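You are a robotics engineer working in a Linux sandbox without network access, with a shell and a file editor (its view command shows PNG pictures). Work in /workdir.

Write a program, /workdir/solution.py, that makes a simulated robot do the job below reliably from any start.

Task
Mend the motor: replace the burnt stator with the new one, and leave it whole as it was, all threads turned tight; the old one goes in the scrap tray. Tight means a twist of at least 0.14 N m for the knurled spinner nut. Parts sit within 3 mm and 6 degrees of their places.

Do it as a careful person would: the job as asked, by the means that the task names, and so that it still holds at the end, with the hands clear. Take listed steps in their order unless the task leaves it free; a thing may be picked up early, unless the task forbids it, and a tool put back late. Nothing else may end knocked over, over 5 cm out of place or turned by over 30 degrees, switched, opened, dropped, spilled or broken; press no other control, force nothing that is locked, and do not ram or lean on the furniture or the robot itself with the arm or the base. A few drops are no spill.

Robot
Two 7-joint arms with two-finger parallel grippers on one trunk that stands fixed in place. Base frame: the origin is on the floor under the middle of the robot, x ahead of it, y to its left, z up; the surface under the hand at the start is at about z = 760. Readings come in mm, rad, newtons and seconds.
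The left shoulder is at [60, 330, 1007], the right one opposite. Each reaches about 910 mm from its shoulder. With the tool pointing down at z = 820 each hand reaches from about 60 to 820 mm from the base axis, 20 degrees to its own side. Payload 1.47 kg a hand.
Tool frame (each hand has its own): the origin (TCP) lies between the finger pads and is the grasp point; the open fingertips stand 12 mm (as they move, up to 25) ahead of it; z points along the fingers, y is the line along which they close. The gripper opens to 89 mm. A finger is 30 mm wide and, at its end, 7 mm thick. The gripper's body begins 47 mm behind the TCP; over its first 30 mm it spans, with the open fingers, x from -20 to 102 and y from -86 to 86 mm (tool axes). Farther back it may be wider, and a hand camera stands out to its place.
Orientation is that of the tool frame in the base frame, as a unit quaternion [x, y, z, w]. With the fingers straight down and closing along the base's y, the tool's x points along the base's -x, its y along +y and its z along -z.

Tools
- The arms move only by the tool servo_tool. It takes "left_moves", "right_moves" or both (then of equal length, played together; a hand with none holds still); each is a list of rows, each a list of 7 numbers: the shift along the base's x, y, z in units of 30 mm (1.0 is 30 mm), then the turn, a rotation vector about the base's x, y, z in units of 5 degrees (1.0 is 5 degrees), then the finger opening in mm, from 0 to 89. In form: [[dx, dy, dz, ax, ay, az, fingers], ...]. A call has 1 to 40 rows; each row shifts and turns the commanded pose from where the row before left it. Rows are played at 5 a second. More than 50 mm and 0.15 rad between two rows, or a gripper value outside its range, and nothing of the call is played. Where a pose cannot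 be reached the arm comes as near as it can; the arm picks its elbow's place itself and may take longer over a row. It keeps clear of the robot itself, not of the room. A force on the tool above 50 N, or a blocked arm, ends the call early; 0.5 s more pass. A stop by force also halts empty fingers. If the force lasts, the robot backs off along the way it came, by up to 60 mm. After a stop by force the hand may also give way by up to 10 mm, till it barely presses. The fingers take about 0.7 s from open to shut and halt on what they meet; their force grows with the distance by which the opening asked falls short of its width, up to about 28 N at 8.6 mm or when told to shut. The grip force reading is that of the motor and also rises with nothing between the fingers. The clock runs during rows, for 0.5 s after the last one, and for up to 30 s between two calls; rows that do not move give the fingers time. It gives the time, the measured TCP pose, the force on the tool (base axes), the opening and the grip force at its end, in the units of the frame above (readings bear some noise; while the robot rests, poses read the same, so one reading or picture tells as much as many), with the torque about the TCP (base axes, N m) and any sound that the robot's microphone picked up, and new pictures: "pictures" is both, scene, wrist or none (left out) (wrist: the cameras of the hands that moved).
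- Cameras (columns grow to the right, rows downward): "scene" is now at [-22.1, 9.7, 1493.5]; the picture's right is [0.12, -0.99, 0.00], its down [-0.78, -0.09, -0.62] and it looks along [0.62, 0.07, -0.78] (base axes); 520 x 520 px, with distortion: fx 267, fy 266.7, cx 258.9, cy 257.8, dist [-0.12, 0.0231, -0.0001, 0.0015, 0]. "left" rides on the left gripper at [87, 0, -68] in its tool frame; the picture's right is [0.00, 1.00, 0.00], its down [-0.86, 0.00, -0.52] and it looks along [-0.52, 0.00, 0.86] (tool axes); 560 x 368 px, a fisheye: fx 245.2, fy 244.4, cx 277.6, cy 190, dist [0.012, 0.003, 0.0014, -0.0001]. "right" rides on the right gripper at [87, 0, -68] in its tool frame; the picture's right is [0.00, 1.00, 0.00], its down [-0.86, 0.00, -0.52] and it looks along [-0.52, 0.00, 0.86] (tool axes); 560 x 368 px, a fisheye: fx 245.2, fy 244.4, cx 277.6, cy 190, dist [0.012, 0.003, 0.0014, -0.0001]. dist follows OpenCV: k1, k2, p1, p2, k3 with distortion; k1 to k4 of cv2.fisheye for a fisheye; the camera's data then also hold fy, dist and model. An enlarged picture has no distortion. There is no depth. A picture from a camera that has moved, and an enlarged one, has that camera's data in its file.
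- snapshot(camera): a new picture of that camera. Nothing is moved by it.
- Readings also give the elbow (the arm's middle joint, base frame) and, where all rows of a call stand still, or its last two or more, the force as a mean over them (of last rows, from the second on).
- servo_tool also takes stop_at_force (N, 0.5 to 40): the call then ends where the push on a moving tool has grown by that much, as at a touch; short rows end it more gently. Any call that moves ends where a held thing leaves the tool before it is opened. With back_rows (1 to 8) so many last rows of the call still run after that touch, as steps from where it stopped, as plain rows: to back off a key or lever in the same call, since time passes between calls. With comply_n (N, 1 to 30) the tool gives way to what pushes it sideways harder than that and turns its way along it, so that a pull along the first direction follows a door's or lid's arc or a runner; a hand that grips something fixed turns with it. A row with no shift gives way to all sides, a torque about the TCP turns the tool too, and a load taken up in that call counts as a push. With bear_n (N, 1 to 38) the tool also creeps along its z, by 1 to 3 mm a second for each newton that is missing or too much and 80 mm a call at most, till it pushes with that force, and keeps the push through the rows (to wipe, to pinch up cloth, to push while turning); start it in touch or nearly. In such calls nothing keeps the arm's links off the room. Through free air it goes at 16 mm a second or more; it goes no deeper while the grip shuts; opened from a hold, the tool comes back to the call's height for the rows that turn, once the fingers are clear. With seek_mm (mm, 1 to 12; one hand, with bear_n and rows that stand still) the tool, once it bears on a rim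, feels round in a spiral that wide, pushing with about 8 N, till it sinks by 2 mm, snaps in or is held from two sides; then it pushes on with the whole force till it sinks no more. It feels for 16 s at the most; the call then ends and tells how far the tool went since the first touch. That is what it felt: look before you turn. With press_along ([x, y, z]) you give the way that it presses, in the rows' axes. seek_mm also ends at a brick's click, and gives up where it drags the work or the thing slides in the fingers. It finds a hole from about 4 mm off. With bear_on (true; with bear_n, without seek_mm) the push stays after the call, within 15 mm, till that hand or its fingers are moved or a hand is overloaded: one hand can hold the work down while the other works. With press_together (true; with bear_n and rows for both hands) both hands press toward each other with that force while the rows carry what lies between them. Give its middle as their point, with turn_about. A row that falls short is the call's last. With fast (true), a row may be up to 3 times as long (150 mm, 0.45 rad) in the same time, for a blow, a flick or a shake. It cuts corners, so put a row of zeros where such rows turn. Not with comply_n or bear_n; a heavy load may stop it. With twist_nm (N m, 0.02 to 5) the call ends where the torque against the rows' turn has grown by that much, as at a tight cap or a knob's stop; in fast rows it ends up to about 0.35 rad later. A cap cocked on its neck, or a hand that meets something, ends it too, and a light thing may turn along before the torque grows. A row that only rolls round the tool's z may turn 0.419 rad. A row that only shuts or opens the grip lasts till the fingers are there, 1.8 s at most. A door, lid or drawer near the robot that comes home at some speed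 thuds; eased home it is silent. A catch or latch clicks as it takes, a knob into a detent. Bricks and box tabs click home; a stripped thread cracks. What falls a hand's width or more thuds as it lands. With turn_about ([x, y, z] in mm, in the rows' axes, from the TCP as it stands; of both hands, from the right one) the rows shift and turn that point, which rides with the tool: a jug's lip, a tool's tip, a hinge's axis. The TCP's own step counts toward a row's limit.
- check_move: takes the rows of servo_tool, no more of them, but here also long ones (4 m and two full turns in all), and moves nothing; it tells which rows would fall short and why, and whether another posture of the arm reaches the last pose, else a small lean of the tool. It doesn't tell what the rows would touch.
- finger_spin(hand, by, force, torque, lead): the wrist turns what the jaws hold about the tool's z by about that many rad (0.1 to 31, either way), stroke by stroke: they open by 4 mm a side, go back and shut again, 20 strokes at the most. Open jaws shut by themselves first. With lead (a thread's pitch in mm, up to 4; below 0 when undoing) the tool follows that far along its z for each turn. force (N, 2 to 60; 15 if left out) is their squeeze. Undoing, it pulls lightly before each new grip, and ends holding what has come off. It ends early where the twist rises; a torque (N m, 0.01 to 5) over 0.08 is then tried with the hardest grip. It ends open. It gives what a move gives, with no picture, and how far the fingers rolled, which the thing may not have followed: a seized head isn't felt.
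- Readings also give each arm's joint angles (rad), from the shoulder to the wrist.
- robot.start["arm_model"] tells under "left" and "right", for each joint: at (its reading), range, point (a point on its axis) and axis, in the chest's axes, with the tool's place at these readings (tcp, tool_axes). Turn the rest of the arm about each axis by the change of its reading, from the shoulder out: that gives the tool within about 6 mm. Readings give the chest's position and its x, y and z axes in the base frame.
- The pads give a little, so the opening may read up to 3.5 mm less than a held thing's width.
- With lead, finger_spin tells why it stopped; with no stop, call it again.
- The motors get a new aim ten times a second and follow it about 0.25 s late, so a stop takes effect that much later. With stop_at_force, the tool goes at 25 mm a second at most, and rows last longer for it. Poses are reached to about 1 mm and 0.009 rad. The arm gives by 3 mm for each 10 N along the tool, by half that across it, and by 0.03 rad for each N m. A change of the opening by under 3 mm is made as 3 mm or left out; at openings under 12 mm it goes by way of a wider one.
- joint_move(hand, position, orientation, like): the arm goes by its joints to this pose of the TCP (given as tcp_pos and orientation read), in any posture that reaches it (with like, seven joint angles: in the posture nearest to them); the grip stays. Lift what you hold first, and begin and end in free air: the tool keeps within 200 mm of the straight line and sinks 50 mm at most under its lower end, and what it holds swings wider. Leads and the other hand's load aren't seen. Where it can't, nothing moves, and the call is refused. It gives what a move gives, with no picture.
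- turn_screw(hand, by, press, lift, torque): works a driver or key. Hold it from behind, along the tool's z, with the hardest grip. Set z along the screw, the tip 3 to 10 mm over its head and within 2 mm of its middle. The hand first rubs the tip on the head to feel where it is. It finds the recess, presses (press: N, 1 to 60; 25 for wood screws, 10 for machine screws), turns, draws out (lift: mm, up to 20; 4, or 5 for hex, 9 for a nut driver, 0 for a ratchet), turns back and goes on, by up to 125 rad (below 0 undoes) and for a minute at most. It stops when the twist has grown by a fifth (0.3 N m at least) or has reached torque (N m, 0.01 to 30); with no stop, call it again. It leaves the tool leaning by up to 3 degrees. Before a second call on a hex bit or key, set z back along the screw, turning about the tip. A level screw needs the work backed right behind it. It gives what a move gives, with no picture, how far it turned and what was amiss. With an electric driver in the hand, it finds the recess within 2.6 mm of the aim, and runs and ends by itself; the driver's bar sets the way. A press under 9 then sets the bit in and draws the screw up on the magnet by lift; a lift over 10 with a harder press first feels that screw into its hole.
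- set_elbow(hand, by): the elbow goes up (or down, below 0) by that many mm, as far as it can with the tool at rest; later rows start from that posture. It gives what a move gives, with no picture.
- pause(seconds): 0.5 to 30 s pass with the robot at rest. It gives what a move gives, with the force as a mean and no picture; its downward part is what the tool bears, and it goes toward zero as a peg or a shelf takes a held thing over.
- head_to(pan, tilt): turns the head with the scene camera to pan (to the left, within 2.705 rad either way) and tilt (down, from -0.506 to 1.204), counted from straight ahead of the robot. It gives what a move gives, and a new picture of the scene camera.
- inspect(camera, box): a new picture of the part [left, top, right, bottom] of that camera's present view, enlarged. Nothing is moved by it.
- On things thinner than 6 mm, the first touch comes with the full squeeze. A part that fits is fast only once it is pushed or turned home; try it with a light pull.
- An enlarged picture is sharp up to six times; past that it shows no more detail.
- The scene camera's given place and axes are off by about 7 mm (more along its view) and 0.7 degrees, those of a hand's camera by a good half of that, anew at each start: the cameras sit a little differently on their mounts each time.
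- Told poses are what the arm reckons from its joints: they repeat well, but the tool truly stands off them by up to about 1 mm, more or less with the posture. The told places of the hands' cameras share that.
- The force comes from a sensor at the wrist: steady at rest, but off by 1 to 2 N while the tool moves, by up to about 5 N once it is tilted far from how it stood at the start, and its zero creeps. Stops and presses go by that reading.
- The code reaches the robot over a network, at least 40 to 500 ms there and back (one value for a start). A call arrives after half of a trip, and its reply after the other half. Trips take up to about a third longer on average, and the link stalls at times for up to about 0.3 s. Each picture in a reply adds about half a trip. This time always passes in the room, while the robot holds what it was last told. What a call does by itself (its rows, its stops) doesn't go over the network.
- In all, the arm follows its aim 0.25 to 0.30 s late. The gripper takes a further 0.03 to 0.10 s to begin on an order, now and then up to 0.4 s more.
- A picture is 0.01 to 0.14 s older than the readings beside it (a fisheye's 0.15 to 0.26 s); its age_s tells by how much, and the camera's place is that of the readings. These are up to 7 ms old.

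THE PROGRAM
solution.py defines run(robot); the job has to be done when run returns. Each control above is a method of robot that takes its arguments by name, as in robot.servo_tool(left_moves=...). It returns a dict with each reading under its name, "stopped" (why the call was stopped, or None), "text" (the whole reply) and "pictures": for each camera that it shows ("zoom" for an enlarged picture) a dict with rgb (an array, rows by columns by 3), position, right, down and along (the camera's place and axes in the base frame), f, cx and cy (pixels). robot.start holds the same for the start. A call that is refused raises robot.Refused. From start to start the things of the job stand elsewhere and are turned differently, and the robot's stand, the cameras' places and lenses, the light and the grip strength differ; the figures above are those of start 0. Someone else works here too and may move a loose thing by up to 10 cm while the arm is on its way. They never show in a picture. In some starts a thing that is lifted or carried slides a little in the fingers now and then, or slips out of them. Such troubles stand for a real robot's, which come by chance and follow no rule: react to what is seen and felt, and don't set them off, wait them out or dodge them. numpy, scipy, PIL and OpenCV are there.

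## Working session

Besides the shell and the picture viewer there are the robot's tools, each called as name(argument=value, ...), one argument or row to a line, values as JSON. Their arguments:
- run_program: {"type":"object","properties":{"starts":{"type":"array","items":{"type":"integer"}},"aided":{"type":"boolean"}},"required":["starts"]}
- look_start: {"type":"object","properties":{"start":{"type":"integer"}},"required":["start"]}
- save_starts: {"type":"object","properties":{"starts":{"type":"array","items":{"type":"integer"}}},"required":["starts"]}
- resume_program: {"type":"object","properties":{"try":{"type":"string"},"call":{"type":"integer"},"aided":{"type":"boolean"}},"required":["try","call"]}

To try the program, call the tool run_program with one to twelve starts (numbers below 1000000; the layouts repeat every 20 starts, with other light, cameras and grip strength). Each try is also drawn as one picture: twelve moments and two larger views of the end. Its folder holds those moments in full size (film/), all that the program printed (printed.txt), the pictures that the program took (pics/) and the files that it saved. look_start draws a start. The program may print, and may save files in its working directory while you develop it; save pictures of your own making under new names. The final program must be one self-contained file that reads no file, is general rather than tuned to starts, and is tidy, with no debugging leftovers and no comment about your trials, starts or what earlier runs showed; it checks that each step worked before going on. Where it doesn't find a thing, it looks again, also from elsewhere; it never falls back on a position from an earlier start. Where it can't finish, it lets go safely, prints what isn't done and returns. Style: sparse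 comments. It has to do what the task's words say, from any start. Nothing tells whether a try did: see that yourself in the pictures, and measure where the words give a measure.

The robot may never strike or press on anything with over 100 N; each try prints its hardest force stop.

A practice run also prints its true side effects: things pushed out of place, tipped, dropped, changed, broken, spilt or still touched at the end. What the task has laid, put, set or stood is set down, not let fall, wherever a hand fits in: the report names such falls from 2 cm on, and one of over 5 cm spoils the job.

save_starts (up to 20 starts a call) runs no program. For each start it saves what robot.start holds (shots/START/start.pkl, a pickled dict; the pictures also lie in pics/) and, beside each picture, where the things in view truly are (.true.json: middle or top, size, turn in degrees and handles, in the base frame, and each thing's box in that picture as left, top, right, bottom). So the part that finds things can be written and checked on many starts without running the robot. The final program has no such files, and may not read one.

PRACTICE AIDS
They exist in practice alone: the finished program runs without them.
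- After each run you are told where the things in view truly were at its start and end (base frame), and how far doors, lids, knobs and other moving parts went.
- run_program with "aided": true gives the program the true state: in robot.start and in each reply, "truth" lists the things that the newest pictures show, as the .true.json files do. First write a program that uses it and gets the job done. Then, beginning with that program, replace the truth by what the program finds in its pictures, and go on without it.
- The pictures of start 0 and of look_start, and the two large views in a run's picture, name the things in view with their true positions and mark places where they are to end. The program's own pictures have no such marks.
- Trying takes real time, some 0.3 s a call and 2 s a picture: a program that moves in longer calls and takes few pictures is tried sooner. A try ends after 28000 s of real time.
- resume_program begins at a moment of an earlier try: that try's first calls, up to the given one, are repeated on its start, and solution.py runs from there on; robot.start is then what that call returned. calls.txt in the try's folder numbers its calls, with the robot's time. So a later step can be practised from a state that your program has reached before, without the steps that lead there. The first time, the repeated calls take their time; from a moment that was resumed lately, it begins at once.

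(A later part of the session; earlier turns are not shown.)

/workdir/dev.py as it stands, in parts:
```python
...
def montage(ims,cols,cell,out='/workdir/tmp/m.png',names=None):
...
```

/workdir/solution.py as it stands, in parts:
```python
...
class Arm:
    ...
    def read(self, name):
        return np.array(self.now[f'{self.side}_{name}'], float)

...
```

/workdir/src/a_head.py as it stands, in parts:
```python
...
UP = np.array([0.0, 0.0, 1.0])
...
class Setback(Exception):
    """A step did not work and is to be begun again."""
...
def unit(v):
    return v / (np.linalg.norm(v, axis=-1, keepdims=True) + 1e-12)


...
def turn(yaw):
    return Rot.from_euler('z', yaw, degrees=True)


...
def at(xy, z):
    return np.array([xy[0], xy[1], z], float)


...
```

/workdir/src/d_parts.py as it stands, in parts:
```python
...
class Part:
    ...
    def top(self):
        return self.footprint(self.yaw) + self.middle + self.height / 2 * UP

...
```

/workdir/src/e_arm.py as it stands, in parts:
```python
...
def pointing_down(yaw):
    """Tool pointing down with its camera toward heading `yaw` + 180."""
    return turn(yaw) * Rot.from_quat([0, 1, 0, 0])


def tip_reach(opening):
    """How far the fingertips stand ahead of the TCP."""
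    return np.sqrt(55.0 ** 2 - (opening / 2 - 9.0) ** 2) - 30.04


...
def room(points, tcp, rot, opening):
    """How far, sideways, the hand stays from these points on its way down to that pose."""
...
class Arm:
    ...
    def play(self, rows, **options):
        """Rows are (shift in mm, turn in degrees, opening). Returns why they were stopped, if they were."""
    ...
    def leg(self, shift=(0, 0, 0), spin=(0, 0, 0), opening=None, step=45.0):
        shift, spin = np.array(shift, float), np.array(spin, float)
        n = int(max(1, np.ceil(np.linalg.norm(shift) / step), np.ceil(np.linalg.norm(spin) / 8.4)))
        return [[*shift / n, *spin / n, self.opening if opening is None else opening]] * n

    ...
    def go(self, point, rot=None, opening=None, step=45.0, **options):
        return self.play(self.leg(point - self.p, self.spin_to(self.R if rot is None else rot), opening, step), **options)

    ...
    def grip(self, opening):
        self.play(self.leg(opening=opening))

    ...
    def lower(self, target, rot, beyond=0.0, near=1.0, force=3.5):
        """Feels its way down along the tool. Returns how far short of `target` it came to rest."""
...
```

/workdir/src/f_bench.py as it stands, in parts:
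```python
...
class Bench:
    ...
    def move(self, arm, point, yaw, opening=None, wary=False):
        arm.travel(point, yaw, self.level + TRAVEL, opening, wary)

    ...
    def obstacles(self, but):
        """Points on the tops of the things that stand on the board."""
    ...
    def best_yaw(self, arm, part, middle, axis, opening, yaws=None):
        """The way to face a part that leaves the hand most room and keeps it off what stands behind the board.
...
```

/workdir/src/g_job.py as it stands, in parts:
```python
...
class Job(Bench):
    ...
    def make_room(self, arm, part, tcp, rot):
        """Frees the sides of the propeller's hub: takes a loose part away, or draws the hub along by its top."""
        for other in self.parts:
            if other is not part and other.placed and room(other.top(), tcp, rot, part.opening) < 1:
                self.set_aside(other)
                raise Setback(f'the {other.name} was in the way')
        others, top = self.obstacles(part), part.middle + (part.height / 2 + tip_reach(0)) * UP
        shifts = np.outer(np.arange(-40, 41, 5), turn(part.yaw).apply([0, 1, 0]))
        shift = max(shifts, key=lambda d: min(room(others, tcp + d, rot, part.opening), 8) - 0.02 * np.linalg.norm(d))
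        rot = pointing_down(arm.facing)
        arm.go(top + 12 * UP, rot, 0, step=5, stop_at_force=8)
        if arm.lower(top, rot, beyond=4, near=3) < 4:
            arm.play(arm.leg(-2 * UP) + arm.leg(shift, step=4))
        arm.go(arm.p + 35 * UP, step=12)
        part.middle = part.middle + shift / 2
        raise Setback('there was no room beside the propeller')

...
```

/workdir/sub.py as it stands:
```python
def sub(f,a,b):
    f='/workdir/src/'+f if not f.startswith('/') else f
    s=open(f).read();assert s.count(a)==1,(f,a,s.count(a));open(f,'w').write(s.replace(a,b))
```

```bash
cd /workdir && cat runs/024_start126/log.txt | cut -c1-170 | grep -v search | tail -22; for s in 120 122 121 131; do echo == $s; grep -E "DROP|!!" runs/021_start$s/log.txt | cut -c1-170 | head -12; done
```

```text
   0.0 #5  > set_aside bell
 242.9 #9   spot bell -> ([523.1 150.  782. ],[521.6 143.3 781.6],[505.3  19.8 795.4]) T ([523.0, 150.0, 781.0], 117.0, 180)
 246.3 #12   examine L bell -> True [522.9 150.  782. ] yaw -13.1 tilt 0.0 UPTURNED T ([523.0, 150.0, 781.0], 117.0, 180)
 251.6 #14    lower -> -0.25 [522.8 149.8 801.1] [0.4 0.  0.5]
 254.3 #16   grasp L bell -> None w 48.0 yaw -90 off [ 0.2  0.  19.3]
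 254.3 #16   > turn_over L
 261.9 #19    reach -> None [ 420.5   19.3 1039.3] [ 108.5  -77.9  -79.9  148.    36.9   13.9 -112.8] [ 199.   583.1 1076.9]
 268.4 #21    reach -> None [ 420.   -79.6 1039.6] [ 21.7  -5.5 -20.6 143.9  89.6  87.7 131.5] [  85.8 -339.  1303. ]
 273.2 #23    lower -> -0.58 [ 419.7  -18.8 1039.9] [ 0.3 -0.5 -0.1]
 283.9 #28    reach -> None [ 380.3  259.7 1039.4] [ 10.1 -29.7   1.9 132.7   0.9  76.9 101.4] [ -38.   346.  1287.1]
 288.0 #30    reach -> None [ 379.7 -260.1 1039.4] [ 46.3 -33.9 -26.2 132.2 -14.4  79.3 116.6] [  -9.  -435.9 1276.1]
 290.4 #31   > put R [447.4 -84.5 769.5]
 297.9 #33    lower -> -1.98 [447.  -83.7 799. ] [ 0.2 -0.7  0.9]
 309.4 #39   examine L bell -> True [447.  -83.9 782. ] yaw -25.4 tilt 0.0  T ([447.0, -84.0, 781.0], -26.0, 0)
 314.3 #41    lower -> 0.24 [446.8 -84.1 801.6] [0.7 0.  0. ]
 317.3 #43   grasp L bell -> None w 46.3 yaw -100 off [ 0.4  0.  19.7]
 317.3 #43   > put L [515.9 330.7 769.5]
 326.2 #46    lower -> 0.00 [515.3 329.8 801.7] [0.  0.1 0.2]
 327.9 #47  !! The motor is mended
== 120
 139.4 #88    !! SOUND ['heard: thud']
 143.1 #91    DROP washer at [  3. 144. 158.] -> (array([  6., 186.,   4.]), (-91.0, 0))
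 144.0 #92  !! AGAIN the drive washer slipped out of the fingers
 184.3 #123    DROP propeller at [-26.  90. 158.] -> (array([-63.,  58.,   5.]), (-105.0, 0))
 185.3 #124  !! AGAIN the propeller slipped out of the fingers
 205.1 #139  !! AGAIN the propeller was missed
 226.0 #155  !! AGAIN the propeller was missed
 246.4 #171  !! AGAIN the propeller was missed
 267.8 #187  !! AGAIN the propeller was missed
 288.1 #203  !! AGAIN the propeller was missed
 308.4 #219  !! AGAIN the propeller was missed
 330.0 #235  !! AGAIN the propeller was missed
== 122
 172.0 #88    !! SOUND ['heard: thud']
 176.2 #91    DROP washer at [  5. 215.  93.] -> (array([  4., 228.,   4.]), (-36.0, 0))
 178.0 #92  !! AGAIN the drive washer slipped out of the fingers
 228.3 #120    DROP propeller at [-34. 120. 158.] -> (array([-66.,  75.,   5.]), (-83.0, 0))
 230.2 #121  !! AGAIN the propeller slipped out of the fingers
 257.5 #137  !! AGAIN the propeller was missed
 284.8 #153  !! AGAIN the propeller was missed
 311.8 #169  !! AGAIN the propeller was missed
 338.8 #185  !! AGAIN the propeller was missed
 365.9 #201  !! AGAIN the propeller was missed
 393.2 #217  !! AGAIN the propeller was missed
 420.3 #233  !! AGAIN the propeller was missed
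== 121
 148.6 #89    !! SOUND ['heard: thud']
 152.6 #92    DROP washer at [  3. 143. 158.] -> (array([-26.,  87.,   4.]), (-157.0, 0))
 153.9 #93  !! AGAIN the drive washer slipped out of the fingers
== 131
 119.5 #78    DROP nut at [  2.  64. 158.] -> (array([113.,  82.,   5.]), (-115.0, 0))
 120.4 #79  !! AGAIN the spinner nut slipped out of the fingers
 138.2 #94  !! AGAIN the spinner nut was missed
 167.2 #114  !! AGAIN the spinner nut was missed
 240.3 #168  !! AGAIN the spinner nut was missed
 309.1 #216  !! AGAIN the spinner nut was missed
 377.0 #264  !! AGAIN the spinner nut was missed
```

```bash
cd /workdir && cat src/*.py > solution.py && python -c "import ast;ast.parse(open('solution.py').read())"
```

```text
(no output)
```

run_program(
  starts=[200,205],
)

```text
start 200: the program ran to its end; ended at 452 s after 289 calls; force stops 0; side effects: none; picture: runs/025_start200/film.png
truly, at the start (base frame, mm): new stator middle [460.0, 29.0, 777.0], turned -173.0 degrees; motor bell middle [557.0, 146.0, 831.0], turned -90.0 degrees; long carbon propeller middle [557.0, 146.0, 849.0], turned -90.0 degrees; red drive washer middle [557.0, 146.0, 859.0], turned -90.0 degrees; knurled spinner nut middle [557.0, 146.0, 877.0], turned -90.0 degrees; burnt stator middle [557.0, 146.0, 828.0], turned -90.0 degrees; scrap tray top [577.0, -116.0, 773.0], turned -90.0 degrees; scrap tray middle [577.0, -116.0, 781.0], turned -90.0 degrees; thrust stand middle [557.0, 146.0, 821.0], turned -90.0 degrees; teal kit board middle [557.0, 146.0, 764.0], turned -90.0 degrees; lid middle [734.0, -105.0, 866.0], turned -90.0 degrees
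truly, at the end (base frame, mm): new stator middle [557.0, 146.0, 828.0], turned -179.0 degrees; motor bell middle [557.0, 146.0, 831.0], turned -92.0 degrees; long carbon propeller middle [557.0, 146.0, 849.0], turned -91.0 degrees; red drive washer middle [557.0, 146.0, 859.0], turned -89.0 degrees; knurled spinner nut middle [557.0, 146.0, 877.0], turned -43.0 degrees; burnt stator middle [575.0, -118.0, 781.0], turned 11.0 degrees; scrap tray top [577.0, -116.0, 773.0], turned -90.0 degrees; memory card middle [461.0, 604.0, 765.0], turned -3.0 degrees; memory card middle [488.0, 604.0, 765.0], turned 0.0 degrees; memory card middle [515.0, 604.0, 765.0], turned 3.0 degrees; usb stick middle [582.0, 604.0, 768.0], turned 6.0 degrees
truly, parts that move: yaw stick turns from 0 (shut) to 25 (open) degrees: -0 at the start, -0 to -0 on the way, -0 at the end; rear left drone arm turns from 0 (shut) to 52 (open) degrees: 52 at the start, 52 to 52 on the way, 52 at the end; throttle stick turns from 0 (shut) to 25 (open) degrees: -0 at the start, -0 to -0 on the way, -0 at the end; TEST button slides from 0 (shut) to 2 (open) mm: -0 at the start, -0 to -0 on the way, -0 at the end
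The motor is mended

start 205: the program ran to its end; ended at 550 s after 308 calls; force stops 0; side effects: none; picture: runs/025_start205/film.png
truly, at the start (base frame, mm): new stator middle [544.0, 138.0, 777.0], turned -46.0 degrees; motor bell middle [607.0, 246.0, 831.0], turned -90.0 degrees; long carbon propeller middle [607.0, 246.0, 849.0], turned -90.0 degrees; red drive washer middle [607.0, 246.0, 859.0], turned -90.0 degrees; knurled spinner nut middle [607.0, 246.0, 877.0], turned -90.0 degrees; scrap tray top [577.0, 24.0, 773.0], turned 158.0 degrees; scrap tray middle [577.0, 24.0, 781.0], turned 158.0 degrees; lid middle [784.0, -5.0, 866.0], turned -90.0 degrees; thrust stand middle [607.0, 246.0, 821.0], turned -90.0 degrees; teal kit board middle [607.0, 246.0, 764.0], turned -90.0 degrees; propeller tub middle [784.0, -5.0, 814.0], turned -90.0 degrees
truly, at the end (base frame, mm): new stator middle [607.0, 246.0, 828.0], turned -60.0 degrees; motor bell middle [608.0, 247.0, 831.0], turned -91.0 degrees; long carbon propeller middle [608.0, 246.0, 849.0], turned -90.0 degrees; red drive washer middle [607.0, 246.0, 859.0], turned -93.0 degrees; knurled spinner nut middle [607.0, 246.0, 877.0], turned -10.0 degrees; burnt stator middle [577.0, 24.0, 781.0], turned -110.0 degrees; scrap tray top [577.0, 24.0, 773.0], turned 158.0 degrees; memory card middle [511.0, 704.0, 765.0], turned -3.0 degrees
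truly, parts that move: yaw stick turns from 0 (shut) to 25 (open) degrees: -0 at the start, -0 to -0 on the way, -0 at the end; rear left drone arm turns from 0 (shut) to 52 (open) degrees: 52 at the start, 52 to 52 on the way, 52 at the end; throttle stick turns from 0 (shut) to 25 (open) degrees: -0 at the start, -0 to -0 on the way, -0 at the end; TEST button slides from 0 (shut) to 2 (open) mm: -0 at the start, -0 to -0 on the way, -0 at the end
Again: the propeller slipped out of the fingers
The motor is mended
```

```bash
cd /workdir && cp solution.py fallback_v25.py && python mkresume.py 021 120 124 propeller "j.steps=lambda: [] if j.propeller.placed and j.board.local(j.propeller.middle)[1]>150 else [('x',j.set_aside,j.propeller)]"
```

```text
(no output)
```

resume_program(
  try="021_start120",
  call=124,
  aided=true,
)

```text
start 120: the program ran to its end; ended at 379 s after 127 calls; force stops 0; side effects: none; picture: runs/026_start120/film.png
truly, at the start (base frame, mm): new stator middle [460.0, 29.0, 777.0], turned -173.0 degrees; motor bell middle [557.0, 146.0, 831.0], turned -90.0 degrees; long carbon propeller middle [557.0, 146.0, 849.0], turned -90.0 degrees; red drive washer middle [557.0, 146.0, 859.0], turned -90.0 degrees; knurled spinner nut middle [557.0, 146.0, 877.0], turned -90.0 degrees; scrap tray top [577.0, -116.0, 773.0], turned -90.0 degrees; thrust stand middle [557.0, 146.0, 821.0], turned -90.0 degrees; teal kit board middle [557.0, 146.0, 764.0], turned -90.0 degrees; scrap tray middle [577.0, -116.0, 781.0], turned -90.0 degrees; lid middle [734.0, -105.0, 866.0], turned -90.0 degrees
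truly, at the end (base frame, mm): new stator middle [460.0, 29.0, 777.0], turned -173.0 degrees; motor bell middle [557.0, 146.0, 831.0], turned -90.0 degrees; long carbon propeller middle [492.0, 204.0, 774.0], turned -107.0 degrees; red drive washer middle [563.0, 362.0, 773.0], turned -91.0 degrees; knurled spinner nut middle [563.0, 306.0, 783.0], turned -75.0 degrees; scrap tray top [577.0, -116.0, 773.0], turned -90.0 degrees; memory card middle [461.0, 604.0, 765.0], turned -3.0 degrees; memory card middle [488.0, 604.0, 765.0], turned 0.0 degrees; memory card middle [515.0, 604.0, 765.0], turned 3.0 degrees; usb stick middle [582.0, 604.0, 768.0], turned 6.0 degrees
truly, parts that move: yaw stick turns from 0 (shut) to 25 (open) degrees: -0 at the start, -0 to -0 on the way, -0 at the end; rear left drone arm turns from 0 (shut) to 52 (open) degrees: 52 at the start, 52 to 52 on the way, 52 at the end; throttle stick turns from 0 (shut) to 25 (open) degrees: -0 at the start, -0 to -0 on the way, -0 at the end; remote's PHOTO button slides from 0 (shut) to 2 (open) mm: -0 at the start, -0 to -0 on the way, -0 at the end; remote's COMPASS button slides from 0 (shut) to 2 (open) mm: -0 at the start, -0 to -0 on the way, -0 at the end; remote's LEVEL button slides from 0 (shut) to 2 (open) mm: -0 at the start, -0 to -0 on the way, -0 at the end; remote's MOTORS button slides from 0 (shut) to 2 (open) mm: -0 at the start, -0 to -0 on the way, -0 at the end; camera tilt slider slides from 0 (shut) to 32 (open) mm: 0 at the start, 0 to 0 on the way, 0 at the end
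209 Again: there was no room beside the propeller
227 Again: there was no room beside the propeller
246 Again: there was no room beside the propeller
266 Again: there was no room beside the propeller
284 Again: there was no room beside the propeller
301 Again: there was no room beside the propeller
318 Again: there was no room beside the propeller
336 Again: there was no room beside the propeller
353 Again: there was no room beside the propeller
373 Again: there was no room beside the propeller
373 Stopped: too many setbacks. Not done: x
```

```bash
cd /workdir && cat runs/026_start120/log.txt | cut -c1-170 | grep -v search | tail -32
```

```text
 283.8 #66  !! Again: there was no room beside the propeller
 283.8 #66  > set_aside propeller
 287.2 #70   examine L propeller -> True [493.6 203.3 774.6] yaw 75.0 tilt 0.0  T ([494.0, 204.0, 774.0], -105.0, 0)
 293.5 #74   examine L propeller -> True [493.3 202.9 774.6] yaw 75.1 tilt 0.0  T ([494.0, 204.0, 774.0], -105.0, 0)
 293.5 #74    > make_room L propeller [493.3 202.9 795.5] _
 297.9 #76     lower -> 0.20 [493.5 203.1 804.5] [ 0.  -0.3 -0.1]
 301.3 #78  !! Again: there was no room beside the propeller
 301.3 #78  > set_aside propeller
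 304.2 #82   examine L propeller -> True [493.2 203.6 774.6] yaw 72.8 tilt 0.0  T ([494.0, 204.0, 774.0], -107.0, 0)
 310.5 #86   examine L propeller -> True [492.8 203.  774.6] yaw 72.8 tilt 0.0  T ([494.0, 204.0, 774.0], -107.0, 0)
 310.5 #86    > make_room L propeller [492.8 203.  795.5] _
 315.0 #88     lower -> 0.00 [492.8 202.6 804.3] [ 0.2 -0.4  0.2]
 318.4 #90  !! Again: there was no room beside the propeller
 318.4 #90  > set_aside propeller
 321.9 #94   examine L propeller -> True [493.2 203.4 774.6] yaw 72.9 tilt 0.0  T ([494.0, 204.0, 774.0], -107.0, 0)
 328.4 #98   examine L propeller -> True [492.8 203.1 774.6] yaw 72.9 tilt 0.0  T ([494.0, 204.0, 774.0], -107.0, 0)
 328.4 #98    > make_room L propeller [492.8 203.1 795.5] _
 332.9 #100     lower -> 0.20 [492.3 203.7 804.5] [ 0.3 -0.2  0. ]
 336.3 #102  !! Again: there was no room beside the propeller
 336.3 #102  > set_aside propeller
 339.9 #106   examine L propeller -> True [492.2 204.  774.6] yaw 73.1 tilt 0.0  T ([493.0, 204.0, 774.0], -107.0, 0)
 345.4 #109   examine L propeller -> True [492.1 203.1 774.6] yaw 73.1 tilt 0.0  T ([493.0, 204.0, 774.0], -107.0, 0)
 345.4 #109    > make_room L propeller [492.1 203.1 795.5] _
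 350.0 #111     lower -> 0.20 [493.2 204.  804.5] [ 0.2 -0.3  0. ]
 353.4 #113  !! Again: there was no room beside the propeller
 353.4 #113  > set_aside propeller
 358.7 #116   examine L propeller -> True [492.  203.9 774.6] yaw 72.9 tilt 0.0  T ([493.0, 204.0, 774.0], -107.0, 0)
 364.8 #120   examine L propeller -> True [491.7 203.6 774.6] yaw 73.0 tilt 0.0  T ([493.0, 204.0, 774.0], -107.0, 0)
 364.8 #120    > make_room L propeller [491.7 203.6 795.5] _
 369.4 #122     lower -> 0.30 [491.9 202.9 804.6] [ 0.  -0.4  0.3]
 372.8 #124  !! Again: there was no room beside the propeller
 372.8 #124  !! Stopped: too many setbacks. Not done: x
```

```bash
cd /workdir && grep -E "#(7[4-8]|8[6-9]|90) " runs/026_start120/cl.txt | cut -c1-150; grep -E "examine" runs/026_start120/log.txt | head -5 | cut -c1-150; ls runs/026_start120/pics | head -20; cat dev.py | head -60
```

```text
296.0 #75 l servo 7 [493.3 203.1 815.3] F [ 0.3  0.  -0.4] M [0.0, 0.05, 0.01] w 0.0 j7 89 el 291  
297.9 #76 l servo 7 [493.5 203.1 804.5] F [ 0.  -0.3 -0.1] M [0.05, 0.01, 0.0] w 0.0 j7 89 el 288 stopped in row 7 (left hand): the force on the tool 
300.1 #77 l servo 8 [468.3 209.5 802.2] F [ 0.2 -0.1 -0.3] M [0.03, 0.02, 0.0] w 0.0 j7 89 el 296  
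301.3 #78 l servo 3 [468.1 209.6 837.4] F [ 0.   0.  -0.2] M [0.01, -0.01, 0.0] w 0.0 j7 91 el 307  
312.9 #87 l servo 7 [492.2 202.6 817.2] F [ 0.4 -0.2 -0.1] M [0.02, 0.07, 0.0] w 0.0 j7 87 el 293  
315.0 #88 l servo 7 [492.8 202.6 804.3] F [ 0.2 -0.4  0.2] M [0.04, 0.04, 0.0] w 0.0 j7 87 el 289 stopped in row 7 (left hand): the force on the tool 
317.2 #89 l servo 8 [467.8 210.4 802.2] F [0.2 0.  0.2] M [0.01, 0.04, 0.0] w 0.0 j7 87 el 297  
318.4 #90 l servo 3 [468.3 211.2 837.6] F [ 0.2  0.  -0.2] M [0.01, 0.02, 0.0] w 0.0 j7 88 el 308  
 193.8 #12   examine L propeller -> True [493.  203.8 774.6] yaw 74.9 tilt 0.0  T ([494.0, 204.0, 774.0], -105.0, 0)
 200.9 #16   examine L propeller -> True [492.5 203.1 774.6] yaw 75.0 tilt 0.0  T ([494.0, 204.0, 774.0], -105.0, 0)
 212.2 #24   examine L propeller -> True [492.7 203.5 774.6] yaw 75.0 tilt 0.0  T ([493.0, 204.0, 774.0], -105.0, 0)
 218.5 #28   examine L propeller -> True [492.4 203.3 774.6] yaw 75.0 tilt 0.0  T ([493.0, 204.0, 774.0], -105.0, 0)
 232.1 #35   examine L propeller -> True [494.4 202.9 774.6] yaw 74.1 tilt 0.0  T ([495.0, 204.0, 774.0], -106.0, 0)
151_left.json
151_left.png
152_right.json
152_right.png
153_left.json
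153_left.png
154_right.json
154_right.png
155_scene.json
155_scene.png
159_zoom.json
159_zoom.png
162_zoom.json
162_zoom.png
167_zoom.json
167_zoom.png
176_zoom.json
176_zoom.png
181_zoom.json
181_zoom.png
import json,glob,pickle,os,sys
for f in sorted(glob.glob('/workdir/src/*.py')): exec(compile(open(f).read(),f,'exec'))
np.set_printoptions(suppress=True,precision=2,linewidth=200)
def load(path):
    p=json.load(open(path.replace('.png','.json')));p['rgb']=cv2.imread(path)[...,::-1].copy();return p
def truth(s):
    T={}
    for c in ['scene','left','right']:
        for t in json.load(open(f'/workdir/shots/{s}/pics/000_{c}.true.json'))['things']:
            if 'centre' in t: T[t['name']]=t
    return T
def montage(ims,cols,cell,out='/workdir/tmp/m.png',names=None):
    o=[]
    for i,im in enumerate(ims):
        s=cell/max(im.shape[:2]);im=cv2.resize(im,None,fx=s,fy=s,interpolation=cv2.INTER_AREA if s<1 else cv2.INTER_CUBIC)
        c=np.zeros((cell,cell,3),np.uint8);c[:im.shape[0],:im.shape[1]]=im[:cell,:cell]
        if names: cv2.putText(c,str(names[i]),(3,14),0,0.45,(255,255,0),1)
        o.append(c)
    while len(o)%cols: o.append(np.zeros_like(o[0]))
    cv2.imwrite(out,np.vstack([np.hstack(o[i:i+cols]) for i in range(0,len(o),cols)])[...,::-1])
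def overlay(v,shape,m,a,zoom=None,col=(0,255,0)):
    im=v.rgb.copy();P,T=shape.edges(v.eye,m,a);uv=v.project(P)
    c=v.project(m);h=int(v.scale(m)*(shape.radius+8))
    M=np.array([[1,0,-(c[0]-h)],[0,1,-(c[1]-h)]],float)*(190/h)
    im=cv2.warpAffine(im,M,(380,380),flags=cv2.INTER_CUBIC)
    if zoom: im=(255*(im/255.)**zoom).astype(np.uint8)
    for u in uv@M[:,:2].T+M[:,2]: cv2.circle(im,(int(u[0]*16),int(u[1]*16)),12,col,-1,cv2.LINE_AA,4)
    return im
import re
def pic(run,s,call):
    """View of the last inspect at or before that call, with the mount the run had."""
    d=f'/workdir/runs/{run}_start{s}';n=[int(l.split()[0]) for l in open(d+'/calls.txt') if 'inspect' in l]
    f=sorted(glob.glob(d+'/pics/*_zoom.png'))[sum(k<=call for k in n)-1];M={}
    for l in open(d+'/log.txt'):
        m=re.search(r'adjust ([LR]) -> True .*?\] \[(.*?)\] \[(.*?)\]',l)
        if m: M[m[1]]=np.r_[np.array(m[2].split(),float),np.radians(np.array(m[3].split(),float)/10)]
    return lambda side='L': View(load(f),M.get(side))
```

```bash
cd /workdir && rm -f tmp/m.png && python - <<'E'
from dev import *
fs=sorted(glob.glob('runs/026_start120/pics/*_zoom.png'))
ims=[cv2.imread(f)[...,::-1] for f in fs[1:3]]
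ims+=[cv2.imread(f)[...,::-1] for f in sorted(glob.glob('runs/025_start200/pics/*_zoom.png'))[:2]]
ims=[(255*(i/255.)**0.6).astype(np.uint8) for i in ims]
montage(ims,2,600)
E
```

```text
(no output)
```

View /workdir/tmp/m.png

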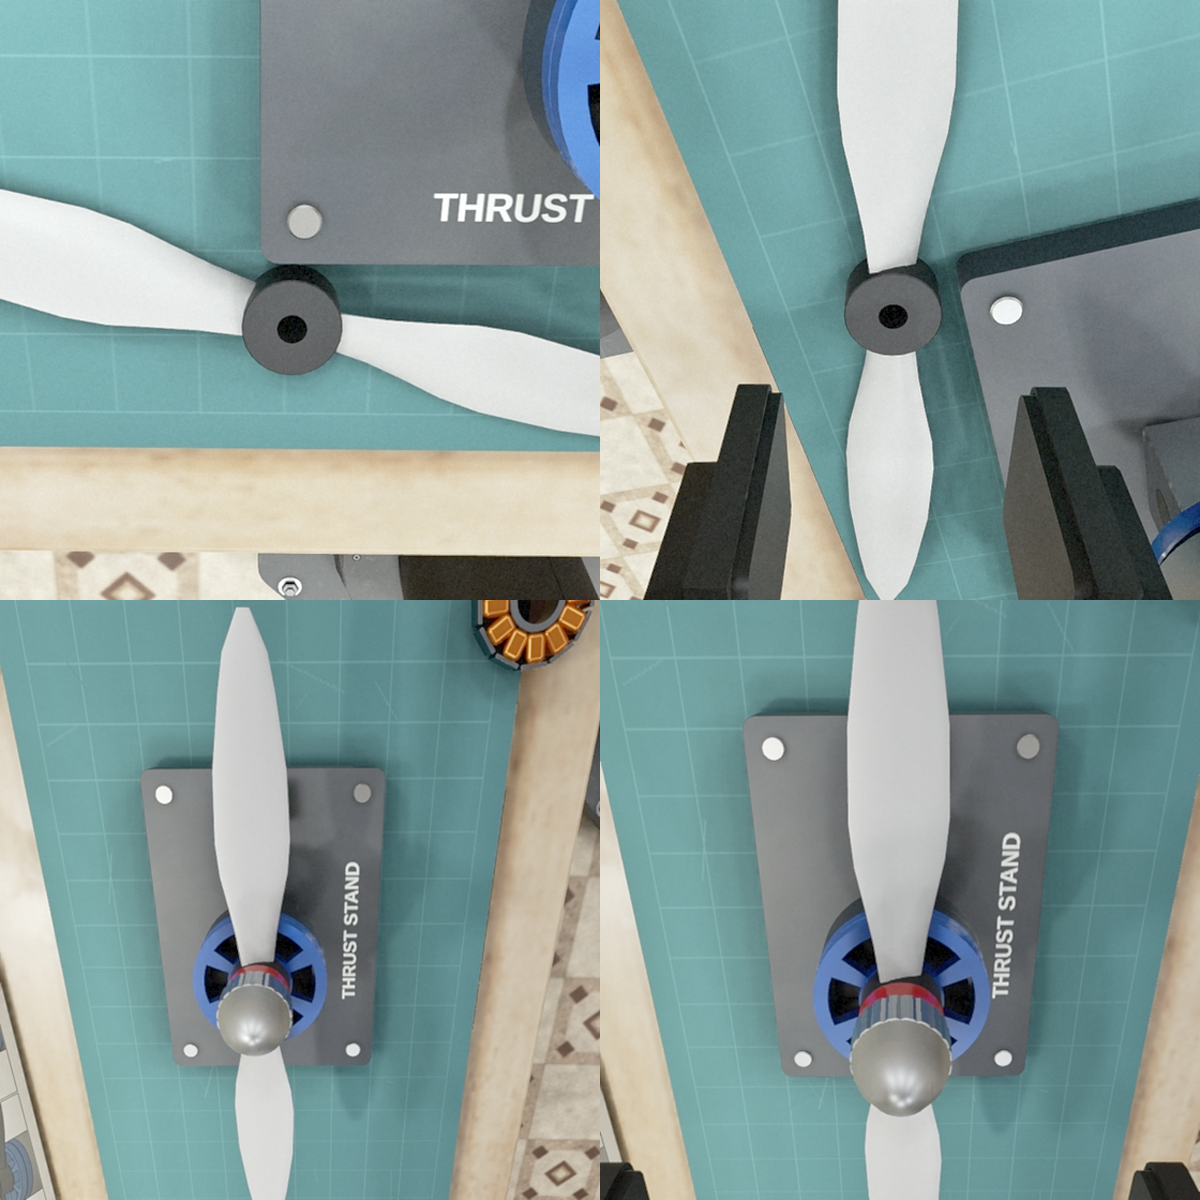

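```bash
cd /workdir && python - <<'E'
from sub import sub
sub('g_job.py','''        others, top = self.obstacles(part), part.middle + (part.height / 2 + tip_reach(0)) * UP
        shifts = np.outer(np.arange(-40, 41, 5), turn(part.yaw).apply([0, 1, 0]))
        shift = max(shifts, key=lambda d: min(room(others, tcp + d, rot, part.opening), 8) - 0.02 * np.linalg.norm(d))
        rot = pointing_down(arm.facing)
        arm.go(top + 12 * UP, rot, 0, step=5, stop_at_force=8)
        if arm.lower(top, rot, beyond=4, near=3) < 4:
            arm.play(arm.leg(-2 * UP) + arm.leg(shift, step=4))
        arm.go(arm.p + 35 * UP, step=12)
        part.middle = part.middle + shift / 2
''','''        others, opening = self.obstacles(part), 30
        shifts = np.outer(np.arange(-40, 41, 5), turn(part.yaw).apply([0, 1, 0]))
        shift = max(shifts, key=lambda d: min(room(others, tcp + d, rot, part.opening), 8) - 0.02 * np.linalg.norm(d))
        aside = 9 * unit(shift) + 5.5 * UP
        yaw, _ = self.best_yaw(arm, part, part.middle + aside, UP, opening, part.yaw + np.array([90, 270]))
        self.move(arm, tcp + aside + 20 * UP, yaw, opening, wary=True)
        if arm.lower(tcp + aside, pointing_down(yaw), near=3) < 3:
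            arm.grip(0)
            arm.play(arm.leg(shift + UP, step=5), stop_at_force=10)
            part.middle = at(arm.pos - aside, part.middle[2])
        arm.play(arm.leg(opening=opening) * 2 + arm.leg(35 * UP, opening=opening, step=12))
''')
E
python mkresume.py 021 120 124 propeller "j.steps=lambda: [] if j.propeller.placed and j.board.local(j.propeller.middle)[1]>150 else [('x',j.set_aside,j.propeller)]"
```

```text
(no output)
```

resume_program(
  try="021_start120",
  call=124,
  aided=true,
)

```text
start 120: the program ran to its end; ended at 496 s after 194 calls; force stops 0; side effects: none; picture: runs/027_start120/film.png
truly, at the start (base frame, mm): new stator middle [460.0, 29.0, 777.0], turned -173.0 degrees; motor bell middle [557.0, 146.0, 831.0], turned -90.0 degrees; long carbon propeller middle [557.0, 146.0, 849.0], turned -90.0 degrees; red drive washer middle [557.0, 146.0, 859.0], turned -90.0 degrees; knurled spinner nut middle [557.0, 146.0, 877.0], turned -90.0 degrees; scrap tray top [577.0, -116.0, 773.0], turned -90.0 degrees; thrust stand middle [557.0, 146.0, 821.0], turned -90.0 degrees; teal kit board middle [557.0, 146.0, 764.0], turned -90.0 degrees; scrap tray middle [577.0, -116.0, 781.0], turned -90.0 degrees; lid middle [734.0, -105.0, 866.0], turned -90.0 degrees
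truly, at the end (base frame, mm): new stator middle [460.0, 29.0, 777.0], turned -173.0 degrees; motor bell middle [557.0, 146.0, 831.0], turned -90.0 degrees; long carbon propeller middle [491.0, 197.0, 774.0], turned -106.0 degrees; red drive washer middle [563.0, 362.0, 773.0], turned -91.0 degrees; knurled spinner nut middle [563.0, 306.0, 783.0], turned -75.0 degrees; scrap tray top [577.0, -116.0, 773.0], turned -90.0 degrees; memory card middle [461.0, 604.0, 765.0], turned -3.0 degrees; memory card middle [488.0, 604.0, 765.0], turned 0.0 degrees; memory card middle [515.0, 604.0, 765.0], turned 3.0 degrees; usb stick middle [582.0, 604.0, 768.0], turned 6.0 degrees
truly, parts that move: remote's PHOTO button slides from 0 (shut) to 2 (open) mm: -0 at the start, -0 to -0 on the way, -0 at the end; remote's COMPASS button slides from 0 (shut) to 2 (open) mm: -0 at the start, -0 to -0 on the way, -0 at the end; remote's LEVEL button slides from 0 (shut) to 2 (open) mm: -0 at the start, -0 to -0 on the way, -0 at the end; yaw stick turns from 0 (shut) to 25 (open) degrees: -0 at the start, -0 to -0 on the way, -0 at the end; remote's MOTORS button slides from 0 (shut) to 2 (open) mm: -0 at the start, -0 to -0 on the way, -0 at the end; camera tilt slider slides from 0 (shut) to 32 (open) mm: 0 at the start, 0 to 0 on the way, 0 at the end; remote's POWER button slides from 0 (shut) to 2 (open) mm: -0 at the start, -0 to -0 on the way, -0 at the end
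216 Again: there was no room beside the propeller
251 Again: there was no room beside the propeller
277 Again: there was no room beside the propeller
312 Again: there was no room beside the propeller
339 Again: there was no room beside the propeller
374 Again: there was no room beside the propeller
409 Again: there was no room beside the propeller
441 Again: there was no room beside the propeller
467 Again: there was no room beside the propeller
493 Again: there was no room beside the propeller
493 Stopped: too many setbacks. Not done: x
```

```bash
cd /workdir && cat runs/027_start120/log.txt | cut -c1-170 | grep -v search | head -32; sed -n 8,24p runs/027_start120/cl.txt | cut -c1-150
```

```text
   0.0 #5  > set_aside propeller
 189.8 #9   spot propeller -> ([492.7 204.  774. ],[454.4  26.1 774.2],[556.   98.9 788.3]) T ([494.0, 204.0, 774.0], -105.0, 0)
 193.9 #12   examine L propeller -> True [492.8 204.  774.6] yaw 74.9 tilt 0.0  T ([494.0, 204.0, 774.0], -105.0, 0)
 201.0 #16   examine L propeller -> True [492.7 203.  774.6] yaw 75.0 tilt 0.0  T ([494.0, 204.0, 774.0], -105.0, 0)
 201.0 #16    > make_room L propeller [492.7 203.  795.5] _
 211.4 #20     lower -> 2.10 [484.5 205.5 803.1] [ 0.  -0.1  0.5]
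 214.4 #22     !! STOP stopped in row 6 (left hand): the held thing left the tool; the commanded pose is now the measured one
 216.2 #23  !! Again: there was no room beside the propeller
 216.2 #23  > set_aside propeller
 220.7 #27   examine L propeller -> False [468.6 209.7 774.6] yaw 75.0 tilt 0.0  T ([493.0, 204.0, 774.0], -105.0, 0)
 225.3 #31   spot propeller -> ([492.7 203.5 773.5],[597.6 115.6 788.5],[574.   87.5 788.5]) T ([493.0, 204.0, 774.0], -105.0, 0)
 229.0 #34   examine L propeller -> True [493.  203.7 774.6] yaw 75.0 tilt 0.0  T ([493.0, 204.0, 774.0], -105.0, 0)
 236.1 #38   examine L propeller -> True [492.6 202.9 774.6] yaw 75.0 tilt 0.0  T ([493.0, 204.0, 774.0], -105.0, 0)
 236.1 #38    > make_room L propeller [492.6 202.9 795.5] _
 246.4 #42     lower -> 2.10 [483.8 205.3 803.1] [0.6 0.  0.7]
 249.2 #44     !! STOP stopped in row 4 (left hand): the held thing left the tool; the commanded pose is now the measured one
 251.2 #45  !! Again: there was no room beside the propeller
 251.2 #45  > set_aside propeller
 255.6 #49   examine L propeller -> True [492.4 202.5 774.6] yaw 75.1 tilt 0.0  T ([493.0, 203.0, 774.0], -105.0, 0)
 261.9 #53   examine L propeller -> True [491.8 202.2 774.6] yaw 75.2 tilt 0.0  T ([493.0, 203.0, 774.0], -105.0, 0)
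 261.9 #53    > make_room L propeller [491.8 202.2 795.5] _
 272.2 #57     lower -> 2.00 [483.1 204.8 803. ] [ 0.1 -0.1  0.1]
 277.2 #60  !! Again: there was no room beside the propeller
 277.2 #60  > set_aside propeller
 281.5 #64   examine L propeller -> False [467.5 208.9 774.6] yaw 75.2 tilt 0.0  T ([492.0, 202.0, 774.0], -106.0, 0)
 286.1 #68   spot propeller -> ([492.  201.3 773.5],[515.4 205.1 788.1],[462.5  37.4 774.4]) T ([492.0, 202.0, 774.0], -106.0, 0)
 290.1 #71   examine L propeller -> True [491.8 201.8 774.6] yaw 73.9 tilt 0.0  T ([492.0, 202.0, 774.0], -106.0, 0)
 297.3 #75   examine L propeller -> True [491.7 201.  774.6] yaw 73.9 tilt 0.0  T ([492.0, 202.0, 774.0], -106.0, 0)
 297.3 #75    > make_room L propeller [491.7 201.  795.5] _
 307.7 #79     lower -> 2.20 [483.9 202.9 803.2] [0.3 0.  0.7]
 310.1 #81     !! STOP stopped in row 4 (left hand): the held thing left the tool; the commanded pose is now the measured one
 312.1 #82  !! Again: there was no room beside the propeller
201.0 #15 l pause 0 [493.1 203.8 846.1] F [ 0.4  0.  -0.1] M [-0.01, 0.06, 0.01] w 38.4 j7 88 el 296  
202.4 #17 l servo 2 [493.2 203.4 926.4] F [0.2 0.1 0.1] M [-0.02, 0.03, 0.0] w 37.9 j7 91 el 319  
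204.6 #18 l servo 5 [484.6 205.  925.9] F [ 0.1 -0.3 -0.1] M [0.05, 0.01, 0.0] w 30.5 j7 2 el 322  
209.4 #19 l servo 21 [484.  205.2 820.5] F [0.4 0.1 0.1] M [-0.01, 0.06, 0.02] w 30.5 j7 -2 el 288  
211.4 #20 l servo 6 [484.5 205.5 803.1] F [ 0.  -0.1  0.5] M [-0.01, 0.0, 0.01] w 30.5 j7 -3 el 281 stopped in row 6 (left hand): the force on the too
212.7 #21 l servo 1 [484.8 205.8 804.4] F [-0.2  1.   3.2] M [0.02, 0.01, 0.02] w 0.0 j7 -3 el 281  
214.4 #22 l servo 6 [459.9 212.  803.5] F [ 0.2 -0.2 -0.1] M [0.04, 0.02, 0.01] w 0.0 j7 -2 el 293 stopped in row 6 (left hand): the held thing left t
216.2 #23 l servo 5 [459.7 212.5 838.8] F [-0.3  0.2  0.4] M [-0.02, -0.04, 0.01] w 30.0 j7 1 el 310  
217.4 #24 l servo 2 [460.5 212.  927.9] F [ 0.1 -0.1  0. ] M [0.01, 0.01, 0.01] w 30.0 j7 4 el 339  
219.6 #25 l servo 8 [468.9 209.9 847.4] F [ 0.2  0.3 -0.3] M [-0.06, 0.02, 0.03] w 37.9 j7 91 el 309  
220.7 #26 l pause 0 [468.6 210.  847. ] F [0.  0.1 0.1] M [-0.01, -0.01, 0.01] w 37.9 j7 91 el 310  
222.7 #28 l servo 2 [468.4 210.3 927.5] F [ 0.3 -0.1  0.1] M [0.02, 0.05, 0.02] w 37.9 j7 93 el 330  
224.2 #29 l servo 2 [468.3 210.  942. ] F [ 0.1 -0.1  0. ] M [0.01, 0.02, 0.01] w 88.3 j7 107 el 331  
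225.3 #30 l pause 0 [468.2 210.  941.9] F [ 0.2 -0.1  0.1] M [0.0, 0.03, 0.01] w 88.3 j7 107 el 331  
227.9 #32 l servo 5 [492.7 203.7 927. ] F [ 0.2 -0.2 -0.3] M [0.03, 0.03, 0.01] w 38.4 j7 17 el 318  
229.0 #33 l pause 0 [492.4 203.7 927.1] F [ 0.1 -0.1 -0.1] M [0.01, 0.02, 0.0] w 38.4 j7 17 el 319  
230.9 #35 l servo 5 [493.7 204.1 927.5] F [ 0.3 -0.1 -0.4] M [0.02, 0.03, 0.01] w 38.4 j7 92 el 318  
```

```bash
cd /workdir && python - <<'E'
from sub import sub
s=open('src/g_job.py').read()
a=s.index("        others, opening = self.obstacles(part), 30");b=s.index("        raise Setback('there was no room beside the propeller')")
s=s[:a]+'''        others = self.obstacles(part)

        def free(shift):
            return min(room(others, tcp + shift, rot, part.opening), 6) - 0.01 * np.linalg.norm(shift)

        blade = max(np.outer(np.r_[-90:-39:10, 40:91:10], rot.apply([1, 0, 0])), key=free)
        shift = max(np.outer(np.arange(-40, 41, 5), rot.apply([0, 1, 0])), key=free)
        self.move(arm, tcp + blade + 20 * UP, arm.facing, wary=True)
        if arm.lower(tcp + blade, rot, near=3) < 3:
            arm.grip(0)
            arm.play(arm.leg(shift + UP, step=5), stop_at_force=10)
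            part.middle = at(arm.pos - blade, part.middle[2])
        arm.play(arm.leg(opening=part.opening) * 2 + arm.leg(35 * UP, opening=part.opening, step=12))
'''+s[b:]
s=s.replace("or draws the hub along by its top.","or draws the propeller along by a blade.")
open('src/g_job.py','w').write(s)
E
python mkresume.py 021 120 124 propeller "j.steps=lambda: [] if j.propeller.placed and j.board.local(j.propeller.middle)[1]>150 else [('x',j.set_aside,j.propeller)]"
```

```text
(no output)
```

resume_program(
  try="021_start120",
  call=124,
  aided=true,
)

```text
start 120: the program ran to its end; ended at 264 s after 54 calls; force stops 0; side effects: none; picture: runs/028_start120/film.png
truly, at the start (base frame, mm): new stator middle [460.0, 29.0, 777.0], turned -173.0 degrees; motor bell middle [557.0, 146.0, 831.0], turned -90.0 degrees; long carbon propeller middle [557.0, 146.0, 849.0], turned -90.0 degrees; red drive washer middle [557.0, 146.0, 859.0], turned -90.0 degrees; knurled spinner nut middle [557.0, 146.0, 877.0], turned -90.0 degrees; scrap tray top [577.0, -116.0, 773.0], turned -90.0 degrees; thrust stand middle [557.0, 146.0, 821.0], turned -90.0 degrees; teal kit board middle [557.0, 146.0, 764.0], turned -90.0 degrees; scrap tray middle [577.0, -116.0, 781.0], turned -90.0 degrees; lid middle [734.0, -105.0, 866.0], turned -90.0 degrees
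truly, at the end (base frame, mm): new stator middle [460.0, 29.0, 777.0], turned -173.0 degrees; motor bell middle [557.0, 146.0, 831.0], turned -90.0 degrees; long carbon propeller middle [497.0, 357.0, 774.0], turned -87.0 degrees; red drive washer middle [563.0, 362.0, 773.0], turned -91.0 degrees; knurled spinner nut middle [563.0, 306.0, 783.0], turned -75.0 degrees; scrap tray top [577.0, -116.0, 773.0], turned -90.0 degrees; memory card middle [461.0, 604.0, 765.0], turned -3.0 degrees; memory card middle [488.0, 604.0, 765.0], turned 0.0 degrees; memory card middle [515.0, 604.0, 765.0], turned 3.0 degrees; usb stick middle [582.0, 604.0, 768.0], turned 6.0 degrees
truly, parts that move: remote's PHOTO button slides from 0 (shut) to 2 (open) mm: -0 at the start, -0 to -0 on the way, -0 at the end; remote's COMPASS button slides from 0 (shut) to 2 (open) mm: -0 at the start, -0 to -0 on the way, -0 at the end; remote's LEVEL button slides from 0 (shut) to 2 (open) mm: -0 at the start, -0 to -0 on the way, -0 at the end; yaw stick turns from 0 (shut) to 25 (open) degrees: -0 at the start, -0 to -0 on the way, -0 at the end; remote's MOTORS button slides from 0 (shut) to 2 (open) mm: -0 at the start, -0 to -0 on the way, -0 at the end; camera tilt slider slides from 0 (shut) to 32 (open) mm: 0 at the start, 0 to 0 on the way, 0 at the end; remote's POWER button slides from 0 (shut) to 2 (open) mm: -0 at the start, -0 to -0 on the way, -0 at the end
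215 Again: there was no room beside the propeller
238 Again: there was no room beside the propeller
260 The motor is mended
```

```bash
cd /workdir && cat runs/028_start120/log.txt | cut -c1-170 | grep -v search | head -22; sed -n 9,16p runs/028_start120/cl.txt | cut -c1-150
```

```text
   0.0 #5  > set_aside propeller
 189.7 #9   spot propeller -> ([492.8 203.9 773.9],[454.7  26.2 774.1],[565.4  89.5 788.9]) T ([494.0, 204.0, 774.0], -105.0, 0)
 193.9 #12   examine L propeller -> True [492.7 203.9 774.6] yaw 74.9 tilt 0.0  T ([494.0, 204.0, 774.0], -105.0, 0)
 201.0 #16   examine L propeller -> True [492.7 203.1 774.6] yaw 75.0 tilt 0.0  T ([494.0, 204.0, 774.0], -105.0, 0)
 201.0 #16    > make_room L propeller [492.7 203.1 795.5] _
 210.5 #20     lower -> 0.40 [503.2 241.6 795.9] [ 0.  -0.1 -0.2]
 215.2 #23  !! Again: there was no room beside the propeller
 215.2 #23  > set_aside propeller
 218.3 #27   examine L propeller -> True [483.6 205.6 774.6] yaw 69.6 tilt 0.0  T ([484.0, 206.0, 774.0], -110.0, 0)
 223.6 #30   examine L propeller -> True [483.  205.  774.6] yaw 69.5 tilt 0.0  T ([484.0, 206.0, 774.0], -110.0, 0)
 223.6 #30    > make_room L propeller [483.  205.  795.5] _
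 233.1 #34     lower -> -0.40 [496.  242.3 795.1] [0.  0.1 0.1]
 238.3 #37  !! Again: there was no room beside the propeller
 238.3 #37  > set_aside propeller
 241.4 #41   examine L propeller -> True [468.4 211.6 774.6] yaw 63.4 tilt 0.0  T ([469.0, 212.0, 774.0], -116.0, 0)
 244.0 #44   examine L propeller -> True [467.7 211.3 774.6] yaw 62.9 tilt 0.0  T ([469.0, 212.0, 774.0], -116.0, 0)
 248.4 #46    lower -> 0.10 [467.1 211.3 795.6] [ 0.4  0.1 -0.1]
 250.6 #48   grasp L propeller -> None w 22.1 yaw -117 off [ 0.1  0.  21.2]
 250.6 #48   > put L [498.3 356.1 769.1]
 257.9 #51    lower -> -0.20 [497.2 355.5 795.6] [-0.3 -0.3  0.7]
 259.5 #52  !! The motor is mended
202.4 #17 l servo 2 [492.7 204.  926. ] F [-0.1  0.1 -0.2] M [-0.02, 0.0, -0.01] w 37.9 j7 91 el 318  
203.3 #18 l servo 1 [503.4 241.7 926.3] F [ 0.2 -0.2  0.1] M [0.03, 0.02, 0.01] w 38.4 j7 86 el 321  
208.5 #19 l servo 23 [503.6 241.9 815.9] F [ 0.2  0.  -0.2] M [-0.01, 0.04, 0.01] w 38.4 j7 82 el 291  
210.5 #20 l servo 7 [503.2 241.6 795.9] F [ 0.  -0.1 -0.2] M [0.02, 0.0, 0.02] w 38.4 j7 80 el 280  
211.7 #21 l servo 1 [507.1 241.2 804.3] F [-1.2  1.3 14.6] M [0.12, -0.14, -0.03] w 6.5 j7 80 el 283  
213.2 #22 l servo 6 [501.4 241.9 807.4] F [ 0.8 -0.4  2.5] M [0.06, 0.0, 0.0] w 4.3 j7 81 el 287 stopped in row 4 (left hand): the force on the tool c
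215.2 #23 l servo 5 [501.  243.2 841.5] F [ 0.   0.1 -0.1] M [-0.02, 0.0, 0.01] w 37.9 j7 83 el 301  
216.5 #24 l servo 2 [501.1 242.8 926.3] F [ 0.2 -0.2 -0.5] M [0.02, 0.03, 0.01] w 37.9 j7 87 el 323  
```

```bash
cd /workdir && python - <<'E'
from sub import sub
sub('g_job.py','''        self.move(arm, tcp + blade + 20 * UP, arm.facing, wary=True)
        if arm.lower(tcp + blade, rot, near=3) < 3:
            arm.grip(0)
            arm.play(arm.leg(shift + UP, step=5), stop_at_force=10)
            part.middle = at(arm.pos - blade, part.middle[2])
        arm.play(arm.leg(opening=part.opening) * 2 + arm.leg(35 * UP, opening=part.opening, step=12))
''','''        self.move(arm, tcp + blade + 20 * UP, arm.facing, 30, wary=True)
        if arm.lower(tcp + blade, rot, near=3) < 3:
            arm.play(arm.leg(shift + 14 * unit(shift), step=5), stop_at_force=6)
            part.middle = at(arm.pos - blade - 14 * unit(shift), part.middle[2])
        arm.play(arm.leg(opening=part.opening) * 2 + arm.leg(35 * UP, opening=part.opening, step=12))
''')
sub('g_job.py',"or draws the propeller along by a blade.","or sweeps it along with a blade between open fingers.")
E
python mkresume.py 021 120 124 propeller "j.steps=lambda: [] if j.propeller.placed and j.board.local(j.propeller.middle)[1]>150 else [('x',j.set_aside,j.propeller)]"
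```

```text
(no output)
```

resume_program(
  try="021_start120",
  call=124,
  aided=true,
)

```text
start 120: the program ran to its end; ended at 245 s after 42 calls; force stops 0; side effects: none; picture: runs/029_start120/film.png
truly, at the start (base frame, mm): new stator middle [460.0, 29.0, 777.0], turned -173.0 degrees; motor bell middle [557.0, 146.0, 831.0], turned -90.0 degrees; long carbon propeller middle [557.0, 146.0, 849.0], turned -90.0 degrees; red drive washer middle [557.0, 146.0, 859.0], turned -90.0 degrees; knurled spinner nut middle [557.0, 146.0, 877.0], turned -90.0 degrees; scrap tray top [577.0, -116.0, 773.0], turned -90.0 degrees; thrust stand middle [557.0, 146.0, 821.0], turned -90.0 degrees; teal kit board middle [557.0, 146.0, 764.0], turned -90.0 degrees; scrap tray middle [577.0, -116.0, 781.0], turned -90.0 degrees; lid middle [734.0, -105.0, 866.0], turned -90.0 degrees
truly, at the end (base frame, mm): new stator middle [460.0, 29.0, 777.0], turned -173.0 degrees; motor bell middle [557.0, 146.0, 831.0], turned -90.0 degrees; long carbon propeller middle [498.0, 357.0, 774.0], turned -90.0 degrees; red drive washer middle [563.0, 362.0, 773.0], turned -91.0 degrees; knurled spinner nut middle [563.0, 306.0, 783.0], turned -75.0 degrees; scrap tray top [577.0, -116.0, 773.0], turned -90.0 degrees; memory card middle [461.0, 604.0, 765.0], turned -3.0 degrees; memory card middle [488.0, 604.0, 765.0], turned 0.0 degrees; memory card middle [515.0, 604.0, 765.0], turned 3.0 degrees; usb stick middle [582.0, 604.0, 768.0], turned 6.0 degrees
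truly, parts that move: remote's PHOTO button slides from 0 (shut) to 2 (open) mm: -0 at the start, -0 to -0 on the way, -0 at the end; remote's COMPASS button slides from 0 (shut) to 2 (open) mm: -0 at the start, -0 to -0 on the way, -0 at the end; remote's LEVEL button slides from 0 (shut) to 2 (open) mm: -0 at the start, -0 to -0 on the way, -0 at the end; yaw stick turns from 0 (shut) to 25 (open) degrees: -0 at the start, -0 to -0 on the way, -0 at the end; remote's MOTORS button slides from 0 (shut) to 2 (open) mm: -0 at the start, -0 to -0 on the way, -0 at the end; camera tilt slider slides from 0 (shut) to 32 (open) mm: 0 at the start, 0 to 0 on the way, 0 at the end; remote's POWER button slides from 0 (shut) to 2 (open) mm: -0 at the start, -0 to -0 on the way, -0 at the end
214 Again: there was no room beside the propeller
242 The motor is mended
```

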